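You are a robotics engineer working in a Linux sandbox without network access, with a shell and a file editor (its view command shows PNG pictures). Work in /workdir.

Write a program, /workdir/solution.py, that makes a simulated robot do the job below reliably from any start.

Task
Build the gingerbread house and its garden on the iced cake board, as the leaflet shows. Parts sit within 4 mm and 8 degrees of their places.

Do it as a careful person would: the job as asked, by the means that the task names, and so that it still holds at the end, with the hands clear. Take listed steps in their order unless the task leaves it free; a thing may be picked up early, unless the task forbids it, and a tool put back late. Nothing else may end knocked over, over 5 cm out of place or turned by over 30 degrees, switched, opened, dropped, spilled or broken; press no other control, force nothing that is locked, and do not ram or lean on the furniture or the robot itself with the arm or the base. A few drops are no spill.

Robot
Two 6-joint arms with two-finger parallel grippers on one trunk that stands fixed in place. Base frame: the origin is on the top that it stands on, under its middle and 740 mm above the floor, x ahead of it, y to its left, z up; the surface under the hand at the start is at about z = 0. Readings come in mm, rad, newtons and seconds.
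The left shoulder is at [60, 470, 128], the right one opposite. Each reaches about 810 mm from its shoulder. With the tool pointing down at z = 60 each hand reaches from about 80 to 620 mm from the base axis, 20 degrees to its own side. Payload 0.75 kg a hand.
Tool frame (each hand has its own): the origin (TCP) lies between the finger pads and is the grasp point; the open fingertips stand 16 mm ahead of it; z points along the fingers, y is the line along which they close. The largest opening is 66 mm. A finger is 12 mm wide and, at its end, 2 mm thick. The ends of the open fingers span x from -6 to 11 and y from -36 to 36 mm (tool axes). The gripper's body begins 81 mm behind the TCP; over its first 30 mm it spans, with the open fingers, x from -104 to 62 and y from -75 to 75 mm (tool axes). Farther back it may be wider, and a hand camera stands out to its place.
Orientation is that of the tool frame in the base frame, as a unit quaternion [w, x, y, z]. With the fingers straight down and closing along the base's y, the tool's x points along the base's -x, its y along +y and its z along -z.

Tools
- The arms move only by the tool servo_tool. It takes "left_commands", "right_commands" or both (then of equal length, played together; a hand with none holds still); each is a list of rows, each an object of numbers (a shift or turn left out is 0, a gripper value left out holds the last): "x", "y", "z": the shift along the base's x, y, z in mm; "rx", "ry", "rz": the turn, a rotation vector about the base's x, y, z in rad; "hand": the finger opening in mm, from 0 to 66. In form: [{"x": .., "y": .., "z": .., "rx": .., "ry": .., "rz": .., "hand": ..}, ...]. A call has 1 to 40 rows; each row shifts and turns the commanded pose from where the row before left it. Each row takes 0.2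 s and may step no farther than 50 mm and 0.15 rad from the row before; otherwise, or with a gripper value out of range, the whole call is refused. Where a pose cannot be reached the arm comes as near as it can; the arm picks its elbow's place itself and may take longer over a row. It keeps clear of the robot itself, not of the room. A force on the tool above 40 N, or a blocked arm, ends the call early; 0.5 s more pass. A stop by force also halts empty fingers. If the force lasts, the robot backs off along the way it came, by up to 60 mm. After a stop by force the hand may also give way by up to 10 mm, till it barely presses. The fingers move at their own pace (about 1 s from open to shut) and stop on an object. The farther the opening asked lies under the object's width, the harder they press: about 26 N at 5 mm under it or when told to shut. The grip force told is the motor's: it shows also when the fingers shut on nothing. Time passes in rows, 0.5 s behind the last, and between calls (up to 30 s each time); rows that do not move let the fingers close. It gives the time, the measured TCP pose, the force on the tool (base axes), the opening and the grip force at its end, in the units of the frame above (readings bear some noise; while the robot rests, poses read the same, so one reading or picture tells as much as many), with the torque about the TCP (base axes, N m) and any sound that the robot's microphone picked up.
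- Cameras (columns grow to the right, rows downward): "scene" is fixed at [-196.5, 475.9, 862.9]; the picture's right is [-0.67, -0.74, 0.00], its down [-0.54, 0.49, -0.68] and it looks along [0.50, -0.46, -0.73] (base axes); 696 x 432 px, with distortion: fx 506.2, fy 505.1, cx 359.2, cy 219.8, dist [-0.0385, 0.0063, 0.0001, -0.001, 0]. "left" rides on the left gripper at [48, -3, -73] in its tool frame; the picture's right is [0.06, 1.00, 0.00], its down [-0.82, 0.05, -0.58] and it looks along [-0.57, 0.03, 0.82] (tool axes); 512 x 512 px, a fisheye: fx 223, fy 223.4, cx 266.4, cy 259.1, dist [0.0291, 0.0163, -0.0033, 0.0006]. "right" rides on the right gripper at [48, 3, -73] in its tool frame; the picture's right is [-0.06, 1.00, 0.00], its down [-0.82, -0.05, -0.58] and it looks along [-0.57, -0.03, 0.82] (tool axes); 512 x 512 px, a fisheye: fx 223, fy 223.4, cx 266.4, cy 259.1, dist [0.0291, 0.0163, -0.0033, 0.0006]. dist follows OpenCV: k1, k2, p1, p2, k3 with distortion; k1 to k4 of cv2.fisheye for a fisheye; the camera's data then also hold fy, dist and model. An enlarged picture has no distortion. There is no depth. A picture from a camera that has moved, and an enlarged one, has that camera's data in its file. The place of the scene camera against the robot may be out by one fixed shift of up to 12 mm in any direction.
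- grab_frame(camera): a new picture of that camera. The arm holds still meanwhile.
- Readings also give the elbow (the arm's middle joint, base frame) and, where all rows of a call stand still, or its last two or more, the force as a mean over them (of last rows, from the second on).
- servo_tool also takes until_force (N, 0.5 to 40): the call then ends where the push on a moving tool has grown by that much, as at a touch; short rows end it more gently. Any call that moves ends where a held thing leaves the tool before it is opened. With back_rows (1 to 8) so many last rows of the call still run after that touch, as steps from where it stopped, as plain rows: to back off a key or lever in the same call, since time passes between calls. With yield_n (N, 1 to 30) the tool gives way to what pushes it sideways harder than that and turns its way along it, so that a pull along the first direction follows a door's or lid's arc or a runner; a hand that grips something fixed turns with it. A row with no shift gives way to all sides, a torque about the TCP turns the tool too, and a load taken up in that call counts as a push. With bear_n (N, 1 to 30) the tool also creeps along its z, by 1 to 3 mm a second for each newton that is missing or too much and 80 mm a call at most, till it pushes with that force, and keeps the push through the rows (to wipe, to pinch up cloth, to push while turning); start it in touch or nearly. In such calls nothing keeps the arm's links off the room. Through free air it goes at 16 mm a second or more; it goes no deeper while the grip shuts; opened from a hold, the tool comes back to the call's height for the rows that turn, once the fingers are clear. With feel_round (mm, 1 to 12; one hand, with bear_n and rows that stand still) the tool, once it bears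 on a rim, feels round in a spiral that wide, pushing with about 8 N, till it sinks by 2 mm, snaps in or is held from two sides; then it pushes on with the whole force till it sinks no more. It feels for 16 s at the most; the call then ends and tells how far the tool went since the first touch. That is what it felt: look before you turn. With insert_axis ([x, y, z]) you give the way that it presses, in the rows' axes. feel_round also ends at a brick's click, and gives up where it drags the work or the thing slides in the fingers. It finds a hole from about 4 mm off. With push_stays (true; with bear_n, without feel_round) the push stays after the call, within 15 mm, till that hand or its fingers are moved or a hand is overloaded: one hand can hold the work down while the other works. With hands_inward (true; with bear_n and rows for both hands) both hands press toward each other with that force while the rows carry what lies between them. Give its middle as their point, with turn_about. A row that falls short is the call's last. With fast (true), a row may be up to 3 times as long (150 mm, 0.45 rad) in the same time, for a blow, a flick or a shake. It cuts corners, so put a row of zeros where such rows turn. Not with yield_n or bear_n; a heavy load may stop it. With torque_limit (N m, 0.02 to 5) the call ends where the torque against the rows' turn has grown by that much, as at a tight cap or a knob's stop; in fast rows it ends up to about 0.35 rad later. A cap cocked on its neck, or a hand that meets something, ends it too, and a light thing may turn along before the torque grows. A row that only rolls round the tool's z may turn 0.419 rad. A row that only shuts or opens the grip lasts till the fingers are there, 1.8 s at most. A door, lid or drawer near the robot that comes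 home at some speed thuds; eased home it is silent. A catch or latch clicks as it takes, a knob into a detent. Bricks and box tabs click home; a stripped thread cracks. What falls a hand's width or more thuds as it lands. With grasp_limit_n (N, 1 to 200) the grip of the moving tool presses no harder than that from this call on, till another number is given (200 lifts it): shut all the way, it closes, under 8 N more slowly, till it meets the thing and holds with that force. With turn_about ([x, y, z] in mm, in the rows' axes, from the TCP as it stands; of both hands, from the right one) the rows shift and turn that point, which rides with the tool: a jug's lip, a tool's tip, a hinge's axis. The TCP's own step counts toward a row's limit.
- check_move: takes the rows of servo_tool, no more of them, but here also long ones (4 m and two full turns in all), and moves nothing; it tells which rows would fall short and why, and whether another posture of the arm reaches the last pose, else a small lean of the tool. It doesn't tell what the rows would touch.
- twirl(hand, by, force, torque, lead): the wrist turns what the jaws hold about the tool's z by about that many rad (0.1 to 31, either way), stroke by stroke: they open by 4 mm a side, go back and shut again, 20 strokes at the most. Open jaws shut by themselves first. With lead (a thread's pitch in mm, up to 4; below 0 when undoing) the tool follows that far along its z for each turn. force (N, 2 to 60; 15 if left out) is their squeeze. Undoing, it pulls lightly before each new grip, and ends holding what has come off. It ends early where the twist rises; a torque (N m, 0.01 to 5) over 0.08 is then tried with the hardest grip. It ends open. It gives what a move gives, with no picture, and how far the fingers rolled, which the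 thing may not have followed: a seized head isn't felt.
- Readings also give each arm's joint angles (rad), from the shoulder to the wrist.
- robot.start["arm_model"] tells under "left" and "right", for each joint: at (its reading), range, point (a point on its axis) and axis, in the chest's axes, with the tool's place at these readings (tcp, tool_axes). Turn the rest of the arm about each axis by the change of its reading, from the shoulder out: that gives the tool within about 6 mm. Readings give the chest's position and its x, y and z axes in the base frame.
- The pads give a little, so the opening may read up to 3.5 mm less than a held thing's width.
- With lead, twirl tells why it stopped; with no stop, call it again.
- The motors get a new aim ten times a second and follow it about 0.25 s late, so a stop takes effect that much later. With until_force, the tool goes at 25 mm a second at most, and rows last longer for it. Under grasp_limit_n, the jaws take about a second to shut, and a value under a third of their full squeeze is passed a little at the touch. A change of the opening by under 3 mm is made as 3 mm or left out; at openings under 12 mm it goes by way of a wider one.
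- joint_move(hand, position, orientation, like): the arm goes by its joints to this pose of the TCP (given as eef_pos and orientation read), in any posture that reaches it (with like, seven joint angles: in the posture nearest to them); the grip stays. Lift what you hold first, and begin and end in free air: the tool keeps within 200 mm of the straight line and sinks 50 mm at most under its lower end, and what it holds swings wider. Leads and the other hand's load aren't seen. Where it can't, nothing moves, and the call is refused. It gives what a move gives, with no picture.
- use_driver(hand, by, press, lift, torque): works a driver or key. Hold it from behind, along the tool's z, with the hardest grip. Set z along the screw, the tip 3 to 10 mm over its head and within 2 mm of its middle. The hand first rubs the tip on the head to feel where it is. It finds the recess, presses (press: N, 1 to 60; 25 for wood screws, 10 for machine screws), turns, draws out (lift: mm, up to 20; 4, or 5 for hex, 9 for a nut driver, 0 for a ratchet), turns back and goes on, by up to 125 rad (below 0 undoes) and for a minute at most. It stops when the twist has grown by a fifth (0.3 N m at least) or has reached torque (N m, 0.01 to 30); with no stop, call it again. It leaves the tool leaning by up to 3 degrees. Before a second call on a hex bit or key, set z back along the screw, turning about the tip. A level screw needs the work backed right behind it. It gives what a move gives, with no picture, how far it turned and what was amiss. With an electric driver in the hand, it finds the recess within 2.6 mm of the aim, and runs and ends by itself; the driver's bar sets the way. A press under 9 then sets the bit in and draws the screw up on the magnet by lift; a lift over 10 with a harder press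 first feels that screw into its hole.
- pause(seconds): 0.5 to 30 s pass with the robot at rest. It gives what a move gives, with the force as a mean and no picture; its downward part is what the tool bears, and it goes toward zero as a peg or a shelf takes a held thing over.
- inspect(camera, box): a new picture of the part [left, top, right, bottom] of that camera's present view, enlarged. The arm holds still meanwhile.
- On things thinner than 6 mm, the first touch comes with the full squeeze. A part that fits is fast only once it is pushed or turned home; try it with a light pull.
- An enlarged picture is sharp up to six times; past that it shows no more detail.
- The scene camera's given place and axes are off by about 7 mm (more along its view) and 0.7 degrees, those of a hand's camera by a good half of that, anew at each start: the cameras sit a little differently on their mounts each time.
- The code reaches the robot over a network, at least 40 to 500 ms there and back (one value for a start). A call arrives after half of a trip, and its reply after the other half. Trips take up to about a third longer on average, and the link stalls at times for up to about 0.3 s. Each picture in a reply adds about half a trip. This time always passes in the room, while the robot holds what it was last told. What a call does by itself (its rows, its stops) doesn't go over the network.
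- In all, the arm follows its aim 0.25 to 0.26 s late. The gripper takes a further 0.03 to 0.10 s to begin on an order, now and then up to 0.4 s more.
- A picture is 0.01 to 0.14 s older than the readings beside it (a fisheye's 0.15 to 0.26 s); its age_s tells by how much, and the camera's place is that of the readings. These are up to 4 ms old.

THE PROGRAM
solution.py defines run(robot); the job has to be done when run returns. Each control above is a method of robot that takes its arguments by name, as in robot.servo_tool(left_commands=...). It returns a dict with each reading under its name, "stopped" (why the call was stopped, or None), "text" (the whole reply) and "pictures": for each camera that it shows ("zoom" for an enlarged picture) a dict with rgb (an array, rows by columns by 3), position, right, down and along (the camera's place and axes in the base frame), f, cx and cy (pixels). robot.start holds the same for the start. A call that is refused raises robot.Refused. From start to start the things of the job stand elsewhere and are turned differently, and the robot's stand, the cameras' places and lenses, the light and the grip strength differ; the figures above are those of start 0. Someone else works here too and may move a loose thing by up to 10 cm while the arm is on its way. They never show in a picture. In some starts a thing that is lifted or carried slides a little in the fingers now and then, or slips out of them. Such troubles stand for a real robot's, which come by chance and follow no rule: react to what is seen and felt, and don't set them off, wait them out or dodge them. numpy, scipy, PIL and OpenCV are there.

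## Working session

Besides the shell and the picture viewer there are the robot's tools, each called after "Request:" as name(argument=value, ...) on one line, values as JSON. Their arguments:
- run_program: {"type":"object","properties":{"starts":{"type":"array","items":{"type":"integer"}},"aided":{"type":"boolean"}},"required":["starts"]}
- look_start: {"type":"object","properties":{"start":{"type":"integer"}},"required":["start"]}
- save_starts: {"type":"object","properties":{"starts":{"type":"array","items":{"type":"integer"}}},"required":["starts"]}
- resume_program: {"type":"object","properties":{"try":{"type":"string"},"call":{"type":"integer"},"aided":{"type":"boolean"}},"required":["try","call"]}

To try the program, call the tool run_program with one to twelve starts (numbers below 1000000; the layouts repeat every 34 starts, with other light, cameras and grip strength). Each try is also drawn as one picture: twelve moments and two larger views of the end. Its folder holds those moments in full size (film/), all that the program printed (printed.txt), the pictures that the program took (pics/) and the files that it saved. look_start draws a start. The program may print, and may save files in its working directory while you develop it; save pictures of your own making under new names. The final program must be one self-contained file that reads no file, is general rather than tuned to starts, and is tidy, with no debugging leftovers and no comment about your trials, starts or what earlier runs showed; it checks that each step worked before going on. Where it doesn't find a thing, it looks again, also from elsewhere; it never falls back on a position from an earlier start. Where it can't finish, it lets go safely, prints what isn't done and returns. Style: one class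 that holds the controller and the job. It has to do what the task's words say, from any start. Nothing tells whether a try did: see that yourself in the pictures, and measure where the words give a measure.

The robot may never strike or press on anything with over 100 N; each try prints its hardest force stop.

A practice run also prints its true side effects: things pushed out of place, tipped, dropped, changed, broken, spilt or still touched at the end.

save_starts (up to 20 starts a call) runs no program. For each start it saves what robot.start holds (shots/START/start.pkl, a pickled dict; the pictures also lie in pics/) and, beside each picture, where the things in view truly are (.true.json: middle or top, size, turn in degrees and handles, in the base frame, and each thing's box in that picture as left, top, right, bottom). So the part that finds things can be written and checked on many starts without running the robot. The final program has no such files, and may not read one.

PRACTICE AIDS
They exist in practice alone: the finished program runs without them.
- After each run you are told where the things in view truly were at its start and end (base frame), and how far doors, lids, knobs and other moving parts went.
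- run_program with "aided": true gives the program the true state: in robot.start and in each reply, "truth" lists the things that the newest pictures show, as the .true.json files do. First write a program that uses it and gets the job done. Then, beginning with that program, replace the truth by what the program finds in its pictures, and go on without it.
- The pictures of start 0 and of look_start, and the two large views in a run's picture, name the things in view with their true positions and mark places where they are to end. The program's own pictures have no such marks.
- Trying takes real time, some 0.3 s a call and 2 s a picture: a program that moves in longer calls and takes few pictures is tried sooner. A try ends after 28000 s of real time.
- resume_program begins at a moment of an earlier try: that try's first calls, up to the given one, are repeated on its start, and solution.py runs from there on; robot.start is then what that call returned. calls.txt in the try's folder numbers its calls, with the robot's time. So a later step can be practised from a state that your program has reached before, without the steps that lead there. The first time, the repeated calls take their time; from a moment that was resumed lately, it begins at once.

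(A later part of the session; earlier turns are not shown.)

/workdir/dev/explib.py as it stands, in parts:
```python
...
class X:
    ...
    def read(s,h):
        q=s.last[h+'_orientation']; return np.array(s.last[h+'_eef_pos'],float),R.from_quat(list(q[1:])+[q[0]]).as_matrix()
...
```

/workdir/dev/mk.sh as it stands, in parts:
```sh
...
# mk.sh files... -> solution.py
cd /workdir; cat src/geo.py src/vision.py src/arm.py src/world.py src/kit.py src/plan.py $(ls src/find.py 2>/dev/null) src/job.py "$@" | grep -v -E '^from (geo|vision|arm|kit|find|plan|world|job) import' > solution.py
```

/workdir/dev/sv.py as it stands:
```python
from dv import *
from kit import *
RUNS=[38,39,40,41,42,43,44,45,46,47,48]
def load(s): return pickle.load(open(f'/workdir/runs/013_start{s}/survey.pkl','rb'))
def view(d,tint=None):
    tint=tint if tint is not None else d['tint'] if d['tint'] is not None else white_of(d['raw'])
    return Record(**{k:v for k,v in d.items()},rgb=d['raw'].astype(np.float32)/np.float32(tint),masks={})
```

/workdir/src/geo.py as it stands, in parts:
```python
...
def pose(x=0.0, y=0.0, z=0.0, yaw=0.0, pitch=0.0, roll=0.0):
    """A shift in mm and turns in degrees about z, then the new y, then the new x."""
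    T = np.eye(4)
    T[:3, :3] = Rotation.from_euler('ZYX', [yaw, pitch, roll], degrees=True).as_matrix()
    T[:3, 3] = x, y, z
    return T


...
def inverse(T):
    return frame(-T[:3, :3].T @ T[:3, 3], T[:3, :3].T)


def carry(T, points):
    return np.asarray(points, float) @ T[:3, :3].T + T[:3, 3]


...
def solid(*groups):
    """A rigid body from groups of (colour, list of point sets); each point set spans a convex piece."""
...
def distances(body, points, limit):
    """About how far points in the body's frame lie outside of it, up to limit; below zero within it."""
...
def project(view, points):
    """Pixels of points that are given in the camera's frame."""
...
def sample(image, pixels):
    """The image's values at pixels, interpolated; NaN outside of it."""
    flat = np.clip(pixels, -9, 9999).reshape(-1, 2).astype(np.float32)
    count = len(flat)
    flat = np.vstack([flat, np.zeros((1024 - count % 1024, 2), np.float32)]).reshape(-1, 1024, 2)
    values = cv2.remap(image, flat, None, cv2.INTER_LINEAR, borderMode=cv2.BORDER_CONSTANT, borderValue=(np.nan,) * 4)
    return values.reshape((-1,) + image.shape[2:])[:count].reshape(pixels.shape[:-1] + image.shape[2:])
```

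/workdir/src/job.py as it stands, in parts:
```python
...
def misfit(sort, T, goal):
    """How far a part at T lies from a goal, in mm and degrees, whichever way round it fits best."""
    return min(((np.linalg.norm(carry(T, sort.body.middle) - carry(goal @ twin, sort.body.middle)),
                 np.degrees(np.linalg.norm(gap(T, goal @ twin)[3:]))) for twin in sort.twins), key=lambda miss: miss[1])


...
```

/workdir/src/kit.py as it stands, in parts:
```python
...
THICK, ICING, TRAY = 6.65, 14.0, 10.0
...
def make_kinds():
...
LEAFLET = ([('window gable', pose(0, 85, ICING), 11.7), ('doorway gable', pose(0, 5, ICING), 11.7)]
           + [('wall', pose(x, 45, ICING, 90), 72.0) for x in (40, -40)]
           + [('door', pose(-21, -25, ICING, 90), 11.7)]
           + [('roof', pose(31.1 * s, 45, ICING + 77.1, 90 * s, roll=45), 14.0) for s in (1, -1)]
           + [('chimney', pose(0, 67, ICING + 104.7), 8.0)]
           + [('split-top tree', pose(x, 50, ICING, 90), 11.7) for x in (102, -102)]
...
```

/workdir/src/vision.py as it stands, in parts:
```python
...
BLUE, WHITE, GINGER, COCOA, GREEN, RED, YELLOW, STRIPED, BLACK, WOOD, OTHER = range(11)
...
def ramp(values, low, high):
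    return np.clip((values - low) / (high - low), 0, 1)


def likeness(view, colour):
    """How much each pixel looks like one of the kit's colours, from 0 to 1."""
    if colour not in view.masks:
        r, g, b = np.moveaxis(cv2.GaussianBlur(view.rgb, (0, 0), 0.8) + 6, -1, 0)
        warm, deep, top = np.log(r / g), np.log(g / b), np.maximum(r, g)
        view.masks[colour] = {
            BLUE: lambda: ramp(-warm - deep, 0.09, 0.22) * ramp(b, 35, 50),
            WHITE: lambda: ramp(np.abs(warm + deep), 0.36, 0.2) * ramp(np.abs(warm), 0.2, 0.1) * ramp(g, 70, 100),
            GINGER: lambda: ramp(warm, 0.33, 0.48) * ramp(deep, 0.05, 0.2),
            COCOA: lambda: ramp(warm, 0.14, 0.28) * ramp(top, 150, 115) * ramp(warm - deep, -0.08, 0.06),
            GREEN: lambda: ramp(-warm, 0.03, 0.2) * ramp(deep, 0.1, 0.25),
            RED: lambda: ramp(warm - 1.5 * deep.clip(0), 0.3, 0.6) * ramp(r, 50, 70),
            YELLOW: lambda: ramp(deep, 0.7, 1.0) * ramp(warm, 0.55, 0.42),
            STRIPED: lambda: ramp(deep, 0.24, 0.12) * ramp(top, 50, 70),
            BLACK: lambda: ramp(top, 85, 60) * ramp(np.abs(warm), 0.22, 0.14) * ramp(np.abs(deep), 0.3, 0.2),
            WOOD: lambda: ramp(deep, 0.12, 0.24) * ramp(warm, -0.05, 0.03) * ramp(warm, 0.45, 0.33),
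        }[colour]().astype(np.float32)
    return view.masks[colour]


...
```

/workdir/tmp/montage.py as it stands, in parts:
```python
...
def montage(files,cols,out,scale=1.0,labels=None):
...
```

View /workdir/tmp/m.jpg

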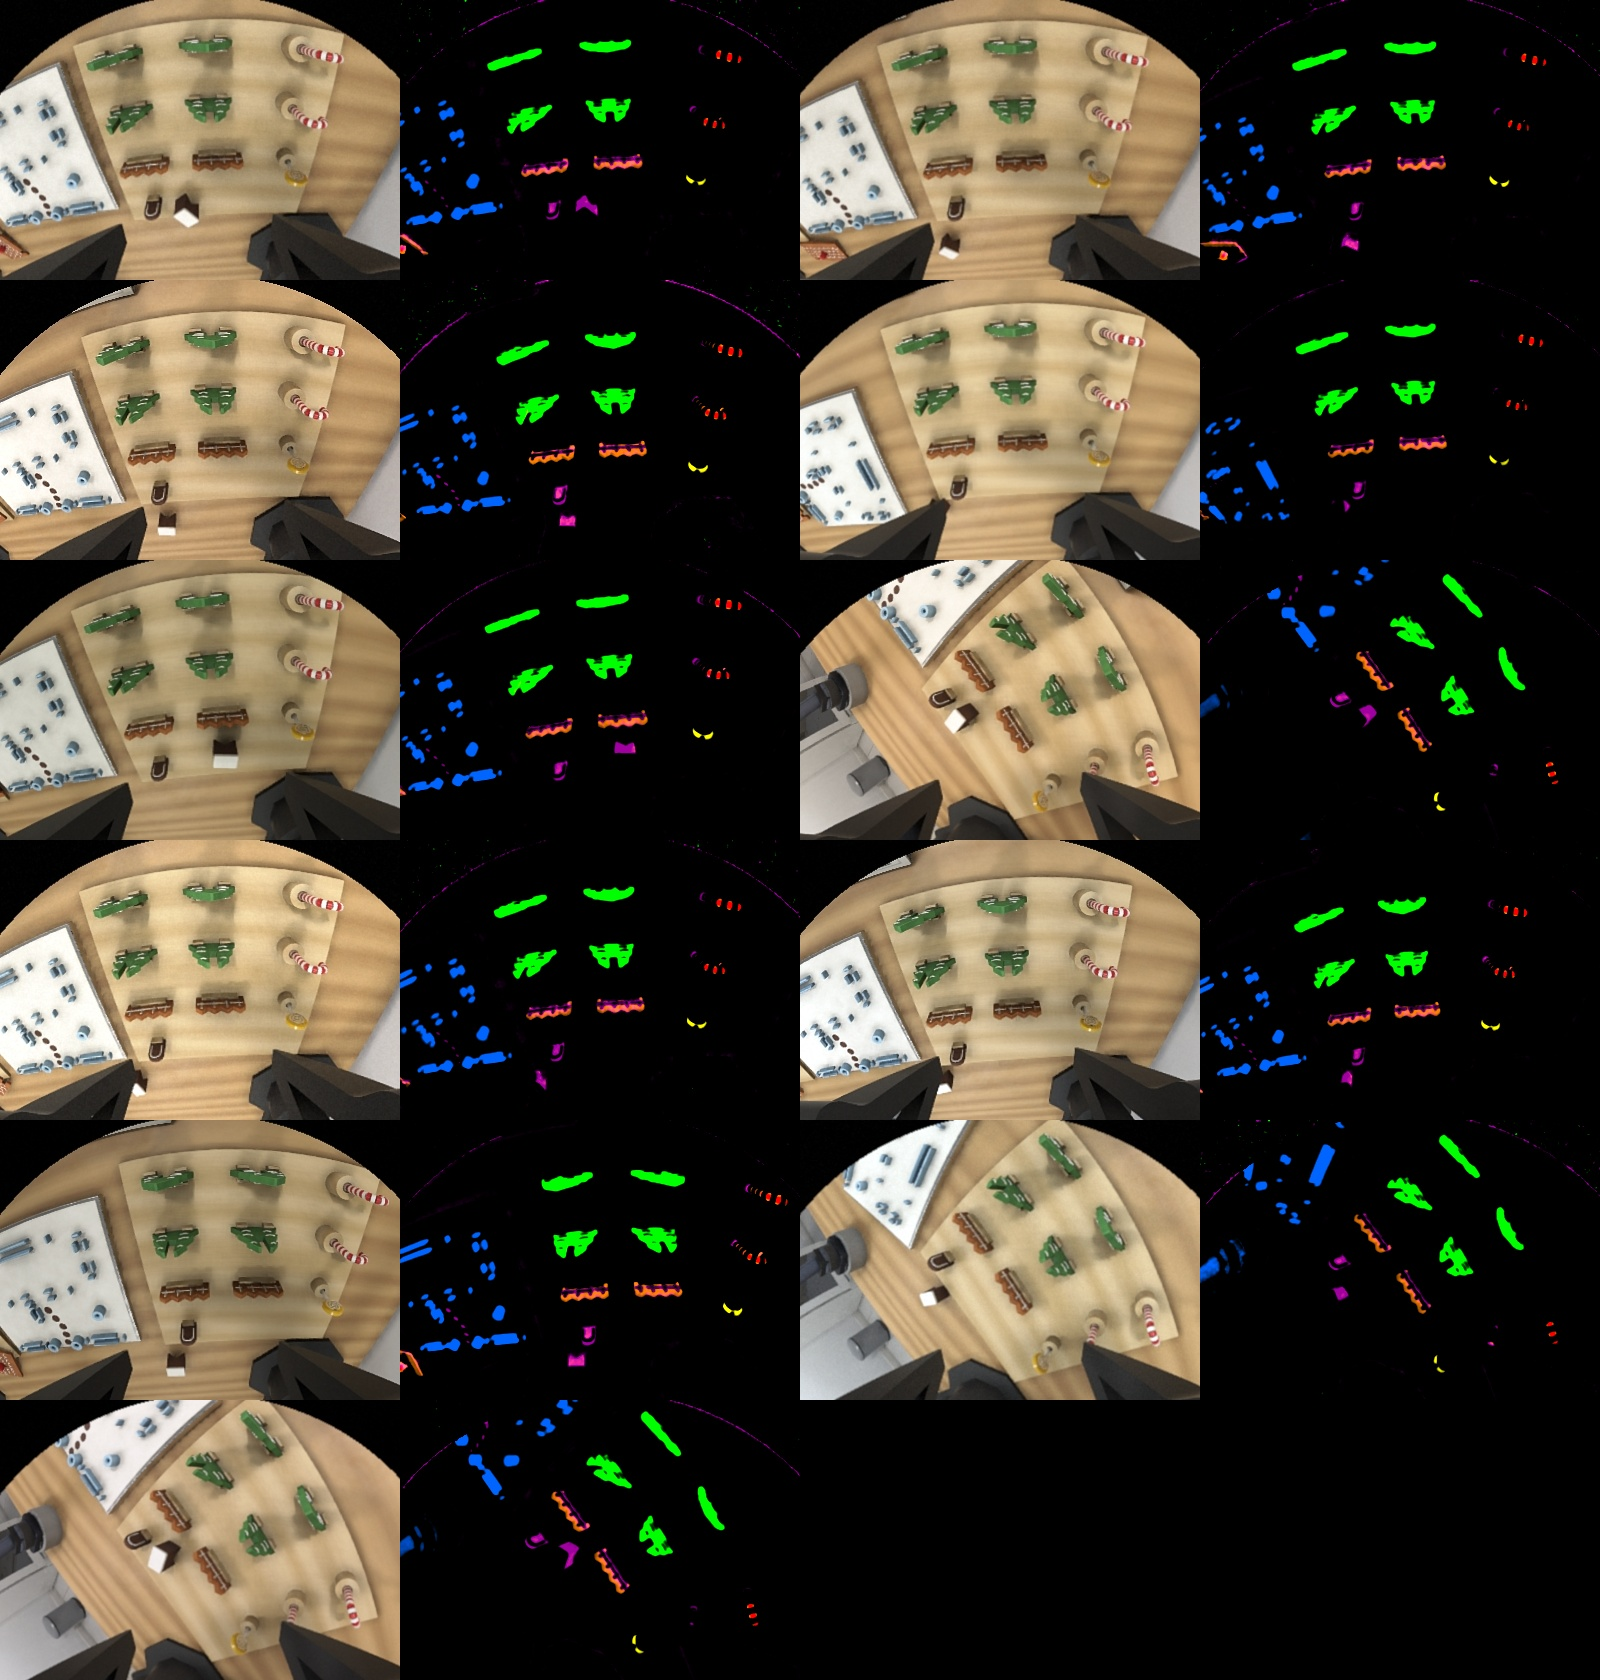

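```bash
cd /workdir/dev; python3 - <<'E'
from sv import *
K=make_kinds(); ims=[]
for s in (38,40,42,46):
    D=load(s)
    for name,c in (('door',None),('fence',None),('cane',None),('lolly',None)):
        T=[t for n,t in D['parts'] if n==(name if name!='lolly' else 'fence')][-1 if name=='lolly' else 0]
        p=carry(T,K[name].body.middle) if name!='lolly' else carry(T,(88,0,45))
        for k in (0,1,3):
            v=view(D['right'][k]); u=project(v,carry(inverse(v.T),p)).astype(int).clip(26,485)
            ims.append(cv2.resize(v.raw[u[1]-26:u[1]+26,u[0]-26:u[0]+26,::-1],None,fx=2.6,fy=2.6,interpolation=cv2.INTER_NEAREST))
montage(ims,12,'/workdir/tmp/m.jpg')
for s in RUNS:
    D=load(s); out=[]
    for name in ('door','fence','cane'):
        T=[t for n,t in D['parts'] if n==name][0]; px=[]
        for d in D['right']:
            v=view(d); P=carry(T,K[name].body.middles); P=P[P[:,2]>25]
            px.append(sample(v.rgb,project(v,carry(inverse(v.T),P))))
        px=np.vstack(px); out.append(np.nanmedian(px,0).round())
    print(s,D['right'][0]['tint'].round(2),D['left'][0]['tint'].round(2),*out)
E
```

```text
38 [1.06 1.05 1.02] [0.93 0.93 0.89] [87. 69. 61.] [112.  77.  52.] [155. 108.  99.]
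39 [1.05 1.02 0.97] [0.93 0.88 0.82] [69. 53. 43.] [136.  98.  73.] [178. 127. 124.]
40 [0.93 0.91 0.87] [0.96 0.96 0.93] [67. 47. 37.] [150.  96.  62.] [199. 154. 133.]
41 [0.98 0.98 0.94] [1.1  1.06 1.  ] [99. 76. 67.] [128.  85.  54.] [172. 125. 114.]
42 [1.01 1.01 0.96] [0.92 0.88 0.84] [70. 52. 43.] [112.  74.  47.] [154. 104.  96.]
43 [1.02 0.99 0.94] [1.09 1.03 0.94] [81. 65. 55.] [125.  82.  53.] [170. 112.  99.]
44 [1.2  1.17 1.09] [1.03 1.03 1.  ] [67. 47. 38.] [116.  77.  52.] [161. 111. 102.]
45 [1.09 1.09 1.08] [1.08 1.02 0.95] [61. 46. 35.] [100.  79.  55.] [161. 131. 104.]
46 [0.91 0.9  0.87] [1.1  1.04 0.98] [59. 41. 33.] [125.  80.  56.] [174. 134. 108.]
47 [0.92 0.93 0.92] [1.14 1.12 1.07] [83. 65. 55.] [131.  87.  58.] [182. 148. 124.]
48 [0.98 0.95 0.94] [1.25 1.18 1.1 ] [90. 72. 65.] [126.  97.  65.] [162. 123. 102.]
```

View /workdir/tmp/m.jpg

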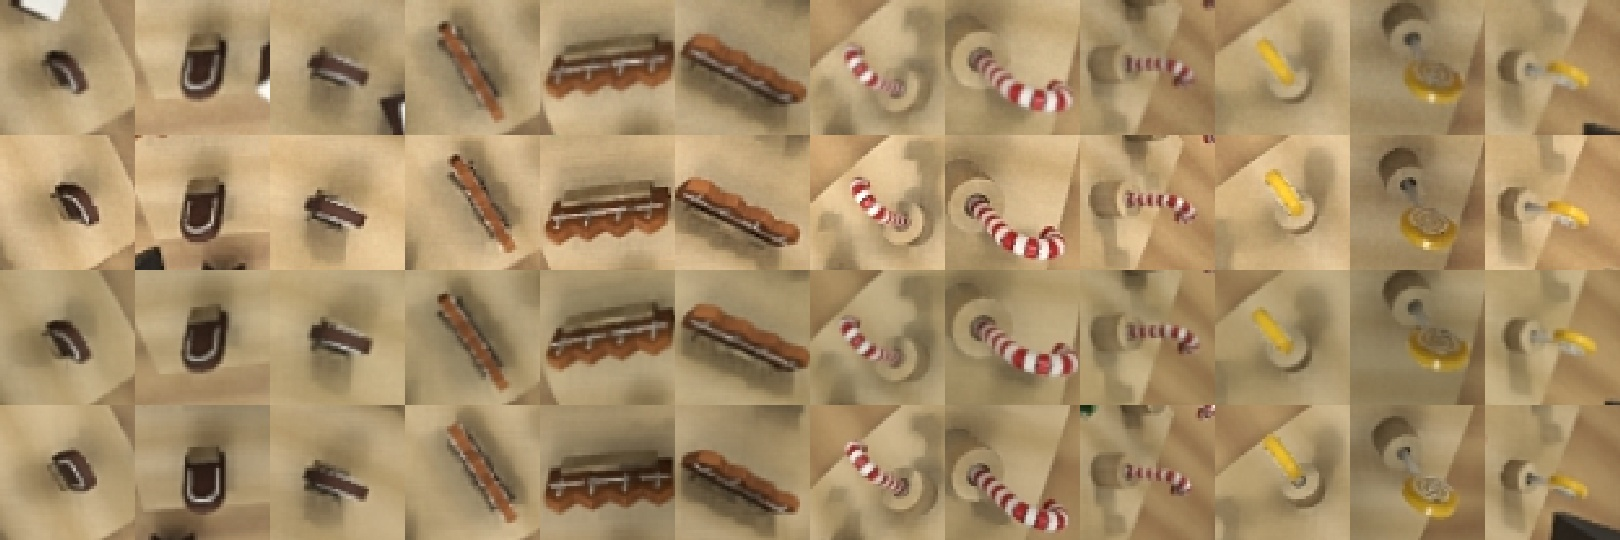

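```bash
cd /workdir; cat > src/find.py <<'E'
from kit import *

# ---------------------------------------------------------------- finding things anywhere on the table
# The space over the table is cut into cells. Each colour's hull tells how many pictures show that colour at a cell.

CELL, CORNER, CELLS = 3.0, np.array([30.0, -570.0, 0.0]), np.array([165, 380, 46])
PIXELS = 512 * 512


def cue(view, colour):
    """A colour's likeness with the gaps that icing, stripes and gloss leave in it closed."""
    mask = likeness(view, colour)
    if colour == STRIPED:
        r, g, _ = np.moveaxis(view.rgb + 6, -1, 0)
        mask = mask * ramp(np.log(r / g), 0.15, 0.3).astype(np.float32)
    size = {GREEN: 3, BLUE: 3, YELLOW: 9}.get(colour, 5)
    return cv2.morphologyEx(mask, cv2.MORPH_CLOSE, cv2.getStructuringElement(cv2.MORPH_ELLIPSE, (size, size)))


def sight_lines(view):
    """The cells that a hand camera's picture shows well, beyond the fingertips, and their pixels."""
    local = (np.indices(CELLS, np.float32).reshape(3, -1).T * CELL + np.float32(CORNER + CELL / 2 - view.T[:3, 3])) \
        @ np.float32(view.T[:3, :3])
    reach = np.sqrt((local * local).sum(1))
    cells = np.nonzero((reach < 480) & (local[:, 2] > 0.5 * reach) & (local[:, 1] < -0.2 * local[:, 2]))[0]
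    pixels = project(view, local[cells]).round().astype(np.int32).clip(0, 511)
    return cells, pixels[:, 1] * 512 + pixels[:, 0]


def covered(view, things):
    """Which pixels show known things."""
    mask = np.zeros((512, 512), np.uint8)
    for thing in things:
        for cloud in thing.body.clouds:
            local = carry(inverse(view.T) @ thing.T, cloud)
            if (local[:, 2] > 0).all():
                cv2.fillConvexPoly(mask, cv2.convexHull(project(view, local).round().astype(np.int32)), 1)
    return cv2.dilate(mask, np.ones((5, 5), np.uint8))


def hull(views, colour, known=()):
    """For each cell, the share of the pictures that show a colour there; those in which known things do, count little."""
    shown, seen = np.zeros(CELLS.prod(), np.float32), np.full(CELLS.prod(), 0.5, np.float32)
    for view in views:
        view.lines = getattr(view, 'lines', None) or sight_lines(view)
        cells, pixels = view.lines
        mask = cue(view, colour)
        explained = covered(view, known) * mask
        shown[cells] += (mask - 0.85 * explained).ravel()[pixels]
        seen[cells] += (1 - 0.7 * explained).ravel()[pixels]
    return (shown / seen).reshape(CELLS)


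def template(body, colour, T, floor, count=90):
    """Points within a body's pieces of one colour, and just around them, as it rests at T; none lower than floor."""
    rng = np.random.default_rng(0)
    own = solid((colour, [cloud for cloud, each in zip(body.clouds, body.colours) if each == colour]))
    points = own.middle + (own.half + 9) * rng.uniform(-1, 1, (int(np.prod(own.half + 9) / 3), 3))
    points = points[carry(T, points)[:, 2] > floor]
    apart = distances(own, points, 9)
    return carry(T, points[apart < -0.5][:count]), carry(T, points[(apart > 4) & (apart < 8)][:count])


def sweep(shares, within, around, levels, yaws, least):
    """The place and yaw at which a template's points best match a hull, and how well; it may stand on several levels."""
    anchor = within[np.argmin(np.linalg.norm(within - within.mean(0), axis=1))]
    points = np.r_[within, around] - anchor * [1, 1, 0]
    weights = np.r_[np.full(len(within), 1 / len(within)), np.full(len(around), -0.7 / len(around))].astype(np.float32)
    strides, best = np.array([CELLS[1] * CELLS[2], CELLS[2], 1]), (0.0, None)
    for level in levels:
        spots = np.argwhere(shares[:, :, int((anchor[2] + level) / CELL)] >= least)
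        for yaw in yaws if len(spots) else ():
            steps = np.floor(carry(pose(CELL / 2, CELL / 2, level, yaw), points) / CELL).astype(int) @ strides
            scores = shares.take((spots @ strides[:2])[:, None] + steps, mode='clip') @ weights
            if scores.max() > best[0]:
                x, y = CORNER[:2] + (spots[scores.argmax()] + 0.5) * CELL
                best = scores.max(), pose(x, y, level, yaw) @ pose(*-anchor[:2])
    return best


def find_board(views, body):
    """How well and where the board's blue rails and sockets show in some pictures."""
    shares = cv2.GaussianBlur(hull(views, BLUE), (0, 0), 0.8)
    return sweep(shares, *template(body, BLUE, np.eye(4), ICING + 4, 150), [0], range(0, 360, 3), 0.08)


def find_parts(views, wanted, known, least=0.2):
    """Looks for one part of each sort in the list wanted, beside known things; gives the sorts found, with poses."""
    found = []
    for colour in (GINGER, GREEN, COCOA, STRIPED, YELLOW):
        left = [sort for sort in wanted if sort.body.colours[0] == colour]
        while left:
            shares = hull(views, colour, known + found)
            matches = []
            for sort in {id(sort): sort for sort in left}.values():
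                for k, rest in enumerate(sort.rests):
                    held_up = k == 0 and sort.holder > 0
                    points = template(sort.body, colour, rest, 13 if held_up else 1)
                    yaws = range(0, 180 if k == 0 and len(sort.twins) > 1 else 360, 5)
                    score, T = sweep(shares, *points, [TRAY] if held_up else [0, 6, 12], yaws, 0.4)
                    matches.append(Record(score=score, sort=sort, body=sort.body, held_up=held_up, T=T is not None and T @ rest))
            best = max(matches, key=lambda match: match.score + 0.002 * match.body.half.max())
            best.rivals = sorted(matches, key=lambda match: -match.score) #DEV
            if best.score < least:
                break
            found.append(best)
            del left[[sort is best.sort for sort in left].index(True)]
    return found
E
cat > dev/findtest.py <<'E'
from sv import *
from find import *
from job import misfit
K=make_kinds(); nm={id(v):k for k,v in K.items()}; wanted=[K[n] for n,_,_ in LEAFLET]
for s in map(int,sys.argv[1:]):
    D=load(s); V=[view(d) for h in ('left','right') for d in D[h]]; t=time.time()
    F=find_parts(V,wanted,[]); print('start',s,'%.1fs'%(time.time()-t),len(F))
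    for f in F:
        n=nm[id(f.sort)]; m=min([misfit(f.sort,f.T,T) for k,T in D['parts'] if k==n] or [(0,0)],key=lambda m:m[0])
        riv=[r for r in f.rivals if r is not f and r.T is not False and np.linalg.norm(carry(r.T,r.body.middle)-carry(f.T,f.body.middle))<35]
        print('  %-15s %.2f'%(n,f.score),f.T[:3,3].round(),'up%.0f'%f.T[2,2],'miss %.1f %.0f'%m,'rival',[(nm[id(r.sort)],round(r.T[2,2]),round(float(r.score),2)) for r in riv[:1]])
E
cd dev; timeout 300 python3 findtest.py 38 46
```

```text
start 38 13.6s 16
  doorway gable   0.47 [441. 394.  10.] up1 miss 4.3 0 rival []
  fence           0.49 [439. 276.  10.] up1 miss 507.7 5 rival [('wall', 1, 0.42)]
  fence           0.49 [503. 252.  10.] up1 miss 508.7 40 rival []
  wall            0.40 [377. 247.  10.] up1 miss 5.0 0 rival []
  window gable    0.33 [378. 388.  10.] up1 miss 152.1 0 rival [('wall', 1, 0.33)]
  roof            0.34 [276. 388.  12.] up1 miss 4.9 11 rival [('wall', 0, 0.3)]
  roof            0.32 [148. 214.   0.] up1 miss 8.2 3 rival [('wall', 0, 0.28)]
  wall            0.26 [422. 190.  10.] up1 miss 76.7 70 rival []
  pointed tree    0.70 [ 426. -206.   10.] up1 miss 1.1 0 rival []
  pointed tree    0.66 [ 426. -296.   10.] up1 miss 1.1 0 rival [('pointed tree', 0, 0.28)]
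  split-top tree  0.65 [ 360. -296.   10.] up1 miss 0.8 0 rival [('split-top tree', 0, 0.25)]
  split-top tree  0.64 [ 360. -203.   10.] up1 miss 2.2 0 rival [('split-top tree', 0, 0.24)]
  door            0.47 [ 216. -205.   10.] up1 miss 1.0 0 rival []
  chimney         0.35 [ 181. -245.   11.] up0 miss 0.0 0 rival [('chimney', 0, 0.34)]
  cane            0.53 [ 360. -386.   10.] up1 miss 0.3 0 rival []
  cane            0.45 [ 426. -386.   10.] up1 miss 0.9 0 rival []
start 46 14.8s 16
  fence           0.46 [427. 234.  10.] up1 miss 511.9 5 rival []
  wall            0.34 [360. 349.  10.] up1 miss 4.5 3 rival [('doorway gable', 1, 0.27)]
  fence           0.38 [ 280. -351.   10.] up1 miss 5.2 0 rival []
  wall            0.32 [366. 199.  10.] up1 miss 6.3 3 rival []
  doorway gable   0.26 [432. 343.  10.] up1 miss 7.3 12 rival [('window gable', 1, 0.26)]
  roof            0.26 [167. 194.   6.] up1 miss 9.5 179 rival []
  roof            0.26 [197. 353.  12.] up1 miss 5.3 8 rival [('roof', -1, 0.22)]
  window gable    0.22 [420. 388.  10.] up1 miss 182.7 7 rival []
  pointed tree    0.67 [ 420. -254.   10.] up1 miss 5.3 0 rival []
  pointed tree    0.67 [ 420. -344.   10.] up1 miss 5.3 0 rival [('pointed tree', 0, 0.26)]
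  split-top tree  0.66 [ 354. -344.   10.] up1 miss 6.3 0 rival []
  split-top tree  0.64 [ 357. -254.   10.] up1 miss 3.4 0 rival [('split-top tree', 0, 0.25)]
  door            0.54 [ 210. -256.   10.] up1 miss 5.3 0 rival []
  chimney         0.47 [ 127. -230.   37.] up-1 miss 0.0 0 rival [('chimney', 0, 0.47)]
  cane            0.53 [ 354. -437.   10.] up1 miss 5.5 5 rival []
  cane            0.47 [ 420. -434.   10.] up1 miss 4.8 5 rival []
```

```bash
cd /workdir/dev; python3 - <<'E'
from sv import *
from find import *
ims=[]
for s in (38,46):
    D=load(s); V=[view(d) for h in ('left','right') for d in D[h]]
    H=hull(V,GINGER)
    for z in (5,14,25): ims.append(cv2.resize((H[:,190:,z]*255).clip(0,255).astype(np.uint8),None,fx=2,fy=2,interpolation=0))
    ims.append(cv2.resize((H[125:142,190:].max(0).T[::-1]*255).clip(0,255).astype(np.uint8),None,fx=2,fy=2,interpolation=0))
    for k in (0,1,3,4): ims.append((cue(V[k],GINGER)[:330,60:440]*255).astype(np.uint8))
    print(hull(V,YELLOW).max())
montage([cv2.cvtColor(i,cv2.COLOR_GRAY2BGR) for i in ims],4,'/workdir/tmp/m.jpg')
E
```

```text
0.75765646
0.90916723
```

View /workdir/tmp/m.jpg

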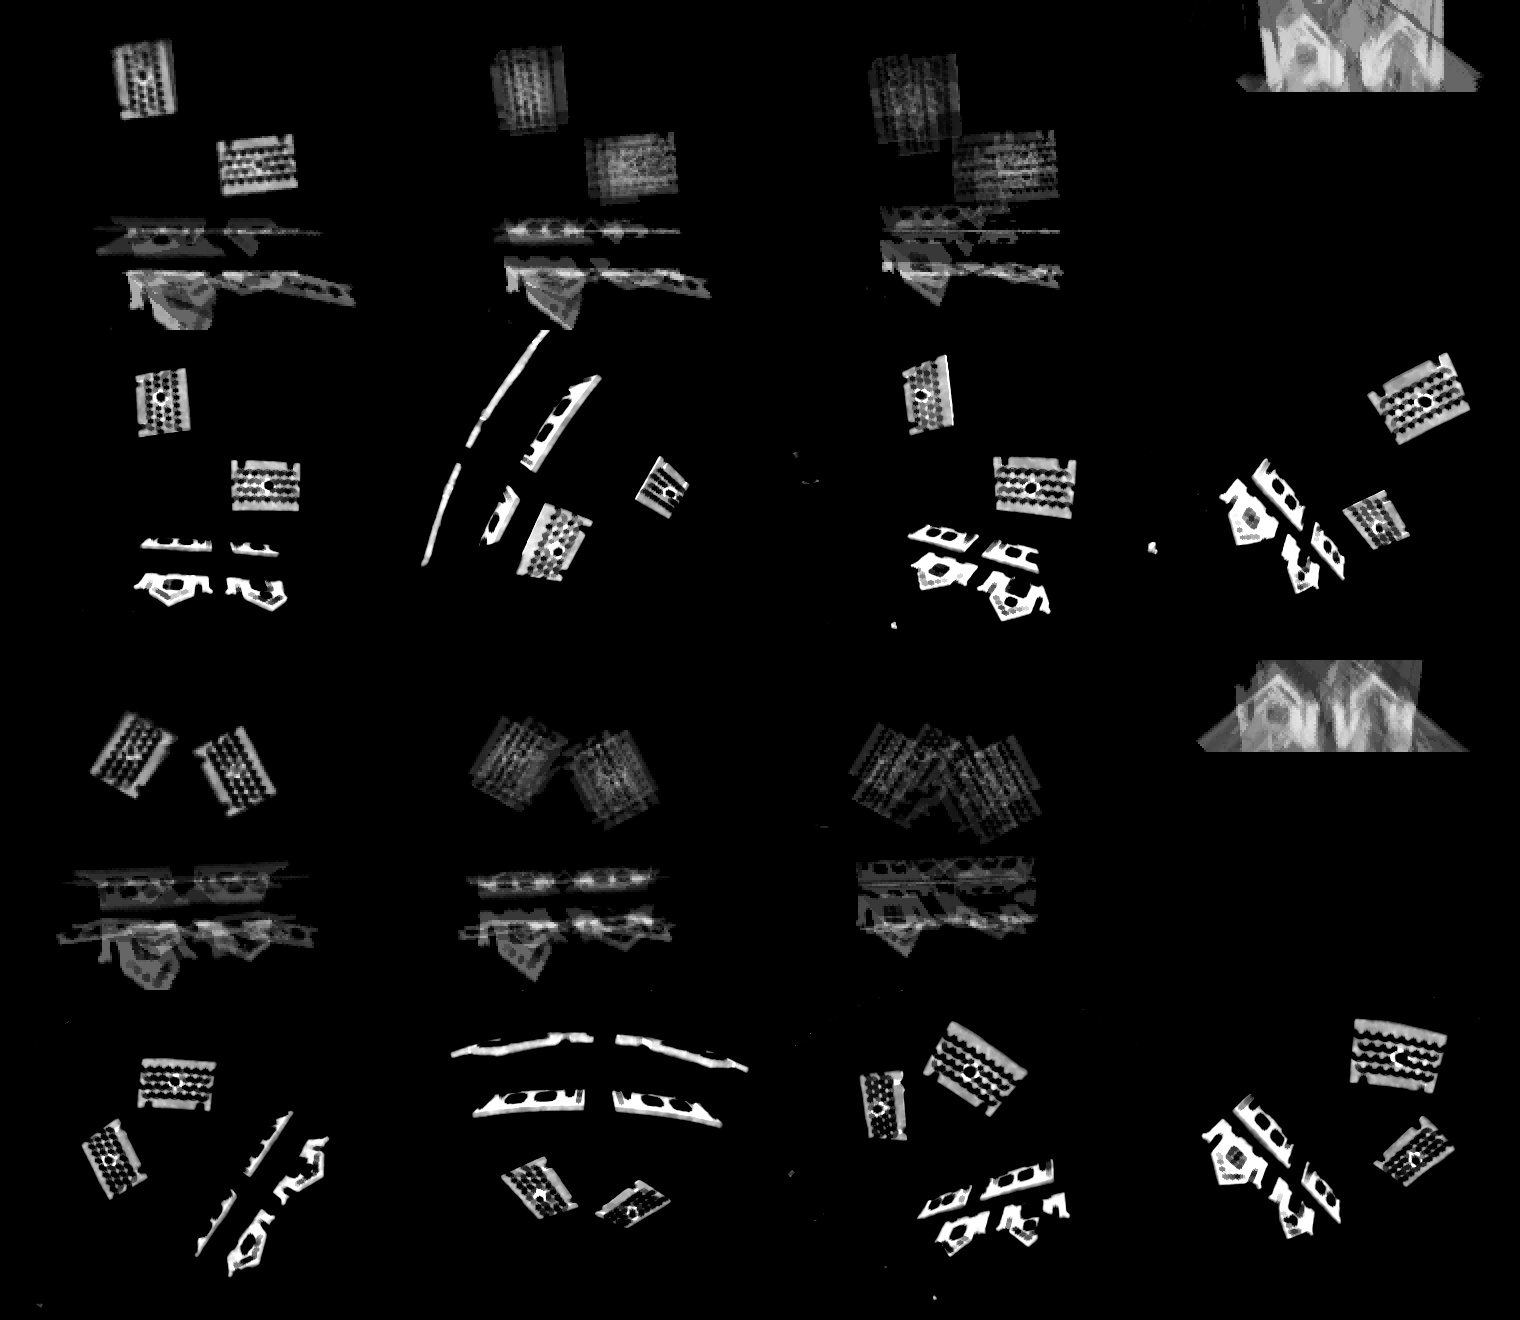

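```bash
cd /workdir; python3 - <<'E'
s=open('src/find.py').read()
def sub(a,b,new):
    global s
    i=s.index(a); j=s.index(b,i); s=s[:i]+new+s[j:]
sub('def cue','def covered','''def cue(view, colour):
    """A colour's likeness with the gaps that icing, stripes and gloss leave in it closed."""
    mask = likeness(view, colour)
    if colour == STRIPED:
        r, g, _ = np.moveaxis(view.rgb + 6, -1, 0)
        mask = mask * ramp(np.log(r / g), 0.12, 0.3)
    size = {GREEN: 3, BLUE: 3, GINGER: 7, YELLOW: 9}.get(colour, 5)
    mask = cv2.morphologyEx(np.float32(ramp(mask, 0.1, 0.5)), cv2.MORPH_CLOSE,
                            cv2.getStructuringElement(cv2.MORPH_ELLIPSE, (size, size)))
    _, labels, stats, _ = cv2.connectedComponentsWithStats(np.uint8(mask < 0.5), connectivity=4)
    return np.maximum(mask, np.float32(stats[:, cv2.CC_STAT_AREA] < 900)[labels] * (labels > 0))


def sight_lines(view):
    """The cells that a hand camera's picture shows well, beside the fingers, and their pixels."""
    local = (np.indices(CELLS, np.float32).reshape(3, -1).T * CELL + np.float32(CORNER + CELL / 2 - view.T[:3, 3])) \\
        @ np.float32(view.T[:3, :3])
    reach = np.sqrt((local * local).sum(1))
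    cells = np.nonzero((reach < 480) & (local[:, 2] > 0.45 * reach) & (local[:, 1] < 0.4 * local[:, 2]))[0]
    pixels = project(view, local[cells]).round().astype(np.int32).clip(0, 511)
    fingers = cv2.dilate(np.uint8(likeness(view, BLACK) > 0.3), np.ones((7, 7), np.uint8))
    clear = (pixels[:, 1] < view.cy - 60) | (fingers[pixels[:, 1], pixels[:, 0]] == 0)
    return cells[clear], pixels[clear, 1] * 512 + pixels[clear, 0]


''')
s=s.replace("return (shown / seen).reshape(CELLS)","return (shown / seen).reshape(CELLS) ** 2").replace("PIXELS = 512 * 512\n","")
s=s.replace("least=0.2","least=0.1").replace("yaws, 0.4)","yaws, 0.25)")
open('src/find.py','w').write(s)
s=open('src/vision.py').read()
s=s.replace("YELLOW: lambda: ramp(deep, 0.7, 1.0) * ramp(warm, 0.55, 0.42),","YELLOW: lambda: ramp(deep - warm, 0.33, 0.6) * ramp(np.abs(warm - 0.25), 0.25, 0.15),")
open('src/vision.py','w').write(s)
E
cd dev; timeout 300 python3 findtest.py 38 46
```

```text
start 38 15.3s 17
  doorway gable   0.60 [441. 247.  10.] up1 miss 145.1 0 rival [('window gable', 1, 0.6)]
  roof            0.55 [273. 387.  12.] up1 miss 2.7 6 rival [('fence', 0, 0.52)]
  roof            0.51 [152. 215.   6.] up1 miss 10.7 177 rival [('wall', 0, 0.45)]
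  wall            0.49 [377. 247.  10.] up1 miss 5.0 0 rival []
  window gable    0.45 [441. 397.  10.] up1 miss 149.3 0 rival []
  wall            0.45 [377. 394.  10.] up1 miss 5.5 0 rival [('fence', 1, 0.4)]
  fence           0.31 [ 286. -207.   10.] up1 miss 1.3 0 rival []
  fence           0.30 [ 286. -306.   10.] up1 miss 3.5 0 rival []
  pointed tree    0.68 [ 426. -299.   10.] up1 miss 3.9 0 rival []
  pointed tree    0.67 [ 426. -206.   10.] up1 miss 1.1 0 rival [('split-top tree', 0, 0.19)]
  split-top tree  0.68 [ 360. -296.   10.] up1 miss 0.8 0 rival [('split-top tree', 0, 0.17)]
  split-top tree  0.68 [ 360. -206.   10.] up1 miss 0.8 0 rival [('split-top tree', 0, 0.16)]
  door            0.43 [ 216. -205.   10.] up1 miss 1.0 0 rival [('chimney', 0, 0.21)]
  chimney         0.20 [ 189. -233.   11.] up0 miss 0.0 0 rival [('chimney', -1, 0.2)]
  cane            0.59 [ 360. -386.   10.] up1 miss 0.3 0 rival []
  cane            0.49 [ 426. -386.   10.] up1 miss 0.4 5 rival []
  lollipop        0.32 [ 284. -393.   10.] up1 miss 0.0 0 rival []
start 46 18.6s 17
  doorway gable   0.50 [429. 208.  10.] up1 miss 142.1 2 rival [('window gable', 1, 0.49)]
  roof            0.48 [198. 351.  12.] up1 miss 5.3 3 rival [('fence', 0, 0.47)]
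  wall            0.43 [366. 205.  10.] up1 miss 4.5 3 rival []
  wall            0.42 [360. 346.  10.] up1 miss 4.5 3 rival [('window gable', 1, 0.3)]
  roof            0.42 [175. 199.  12.] up1 miss 2.7 1 rival [('window gable', 0, 0.36)]
  fence           0.40 [ 280. -351.   10.] up1 miss 5.2 0 rival []
  fence           0.37 [ 280. -258.   10.] up1 miss 4.9 0 rival []
  window gable    0.26 [424. 325.  10.] up1 miss 119.9 3 rival []
  split-top tree  0.71 [ 354. -344.   10.] up1 miss 6.3 0 rival []
  pointed tree    0.69 [ 420. -347.   10.] up1 miss 5.5 0 rival []
  pointed tree    0.68 [ 420. -257.   10.] up1 miss 5.5 0 rival []
  split-top tree  0.68 [ 357. -254.   10.] up1 miss 3.4 0 rival [('split-top tree', 0, 0.16)]
  door            0.52 [ 210. -256.   10.] up1 miss 5.3 0 rival []
  chimney         0.42 [ 129. -223.   37.] up-1 miss 0.0 0 rival [('chimney', 0, 0.41)]
  cane            0.55 [ 354. -437.   10.] up1 miss 5.5 5 rival []
  cane            0.53 [ 420. -434.   10.] up1 miss 5.5 0 rival []
  lollipop        0.20 [ 281. -436.   10.] up1 miss 0.0 0 rival []
```

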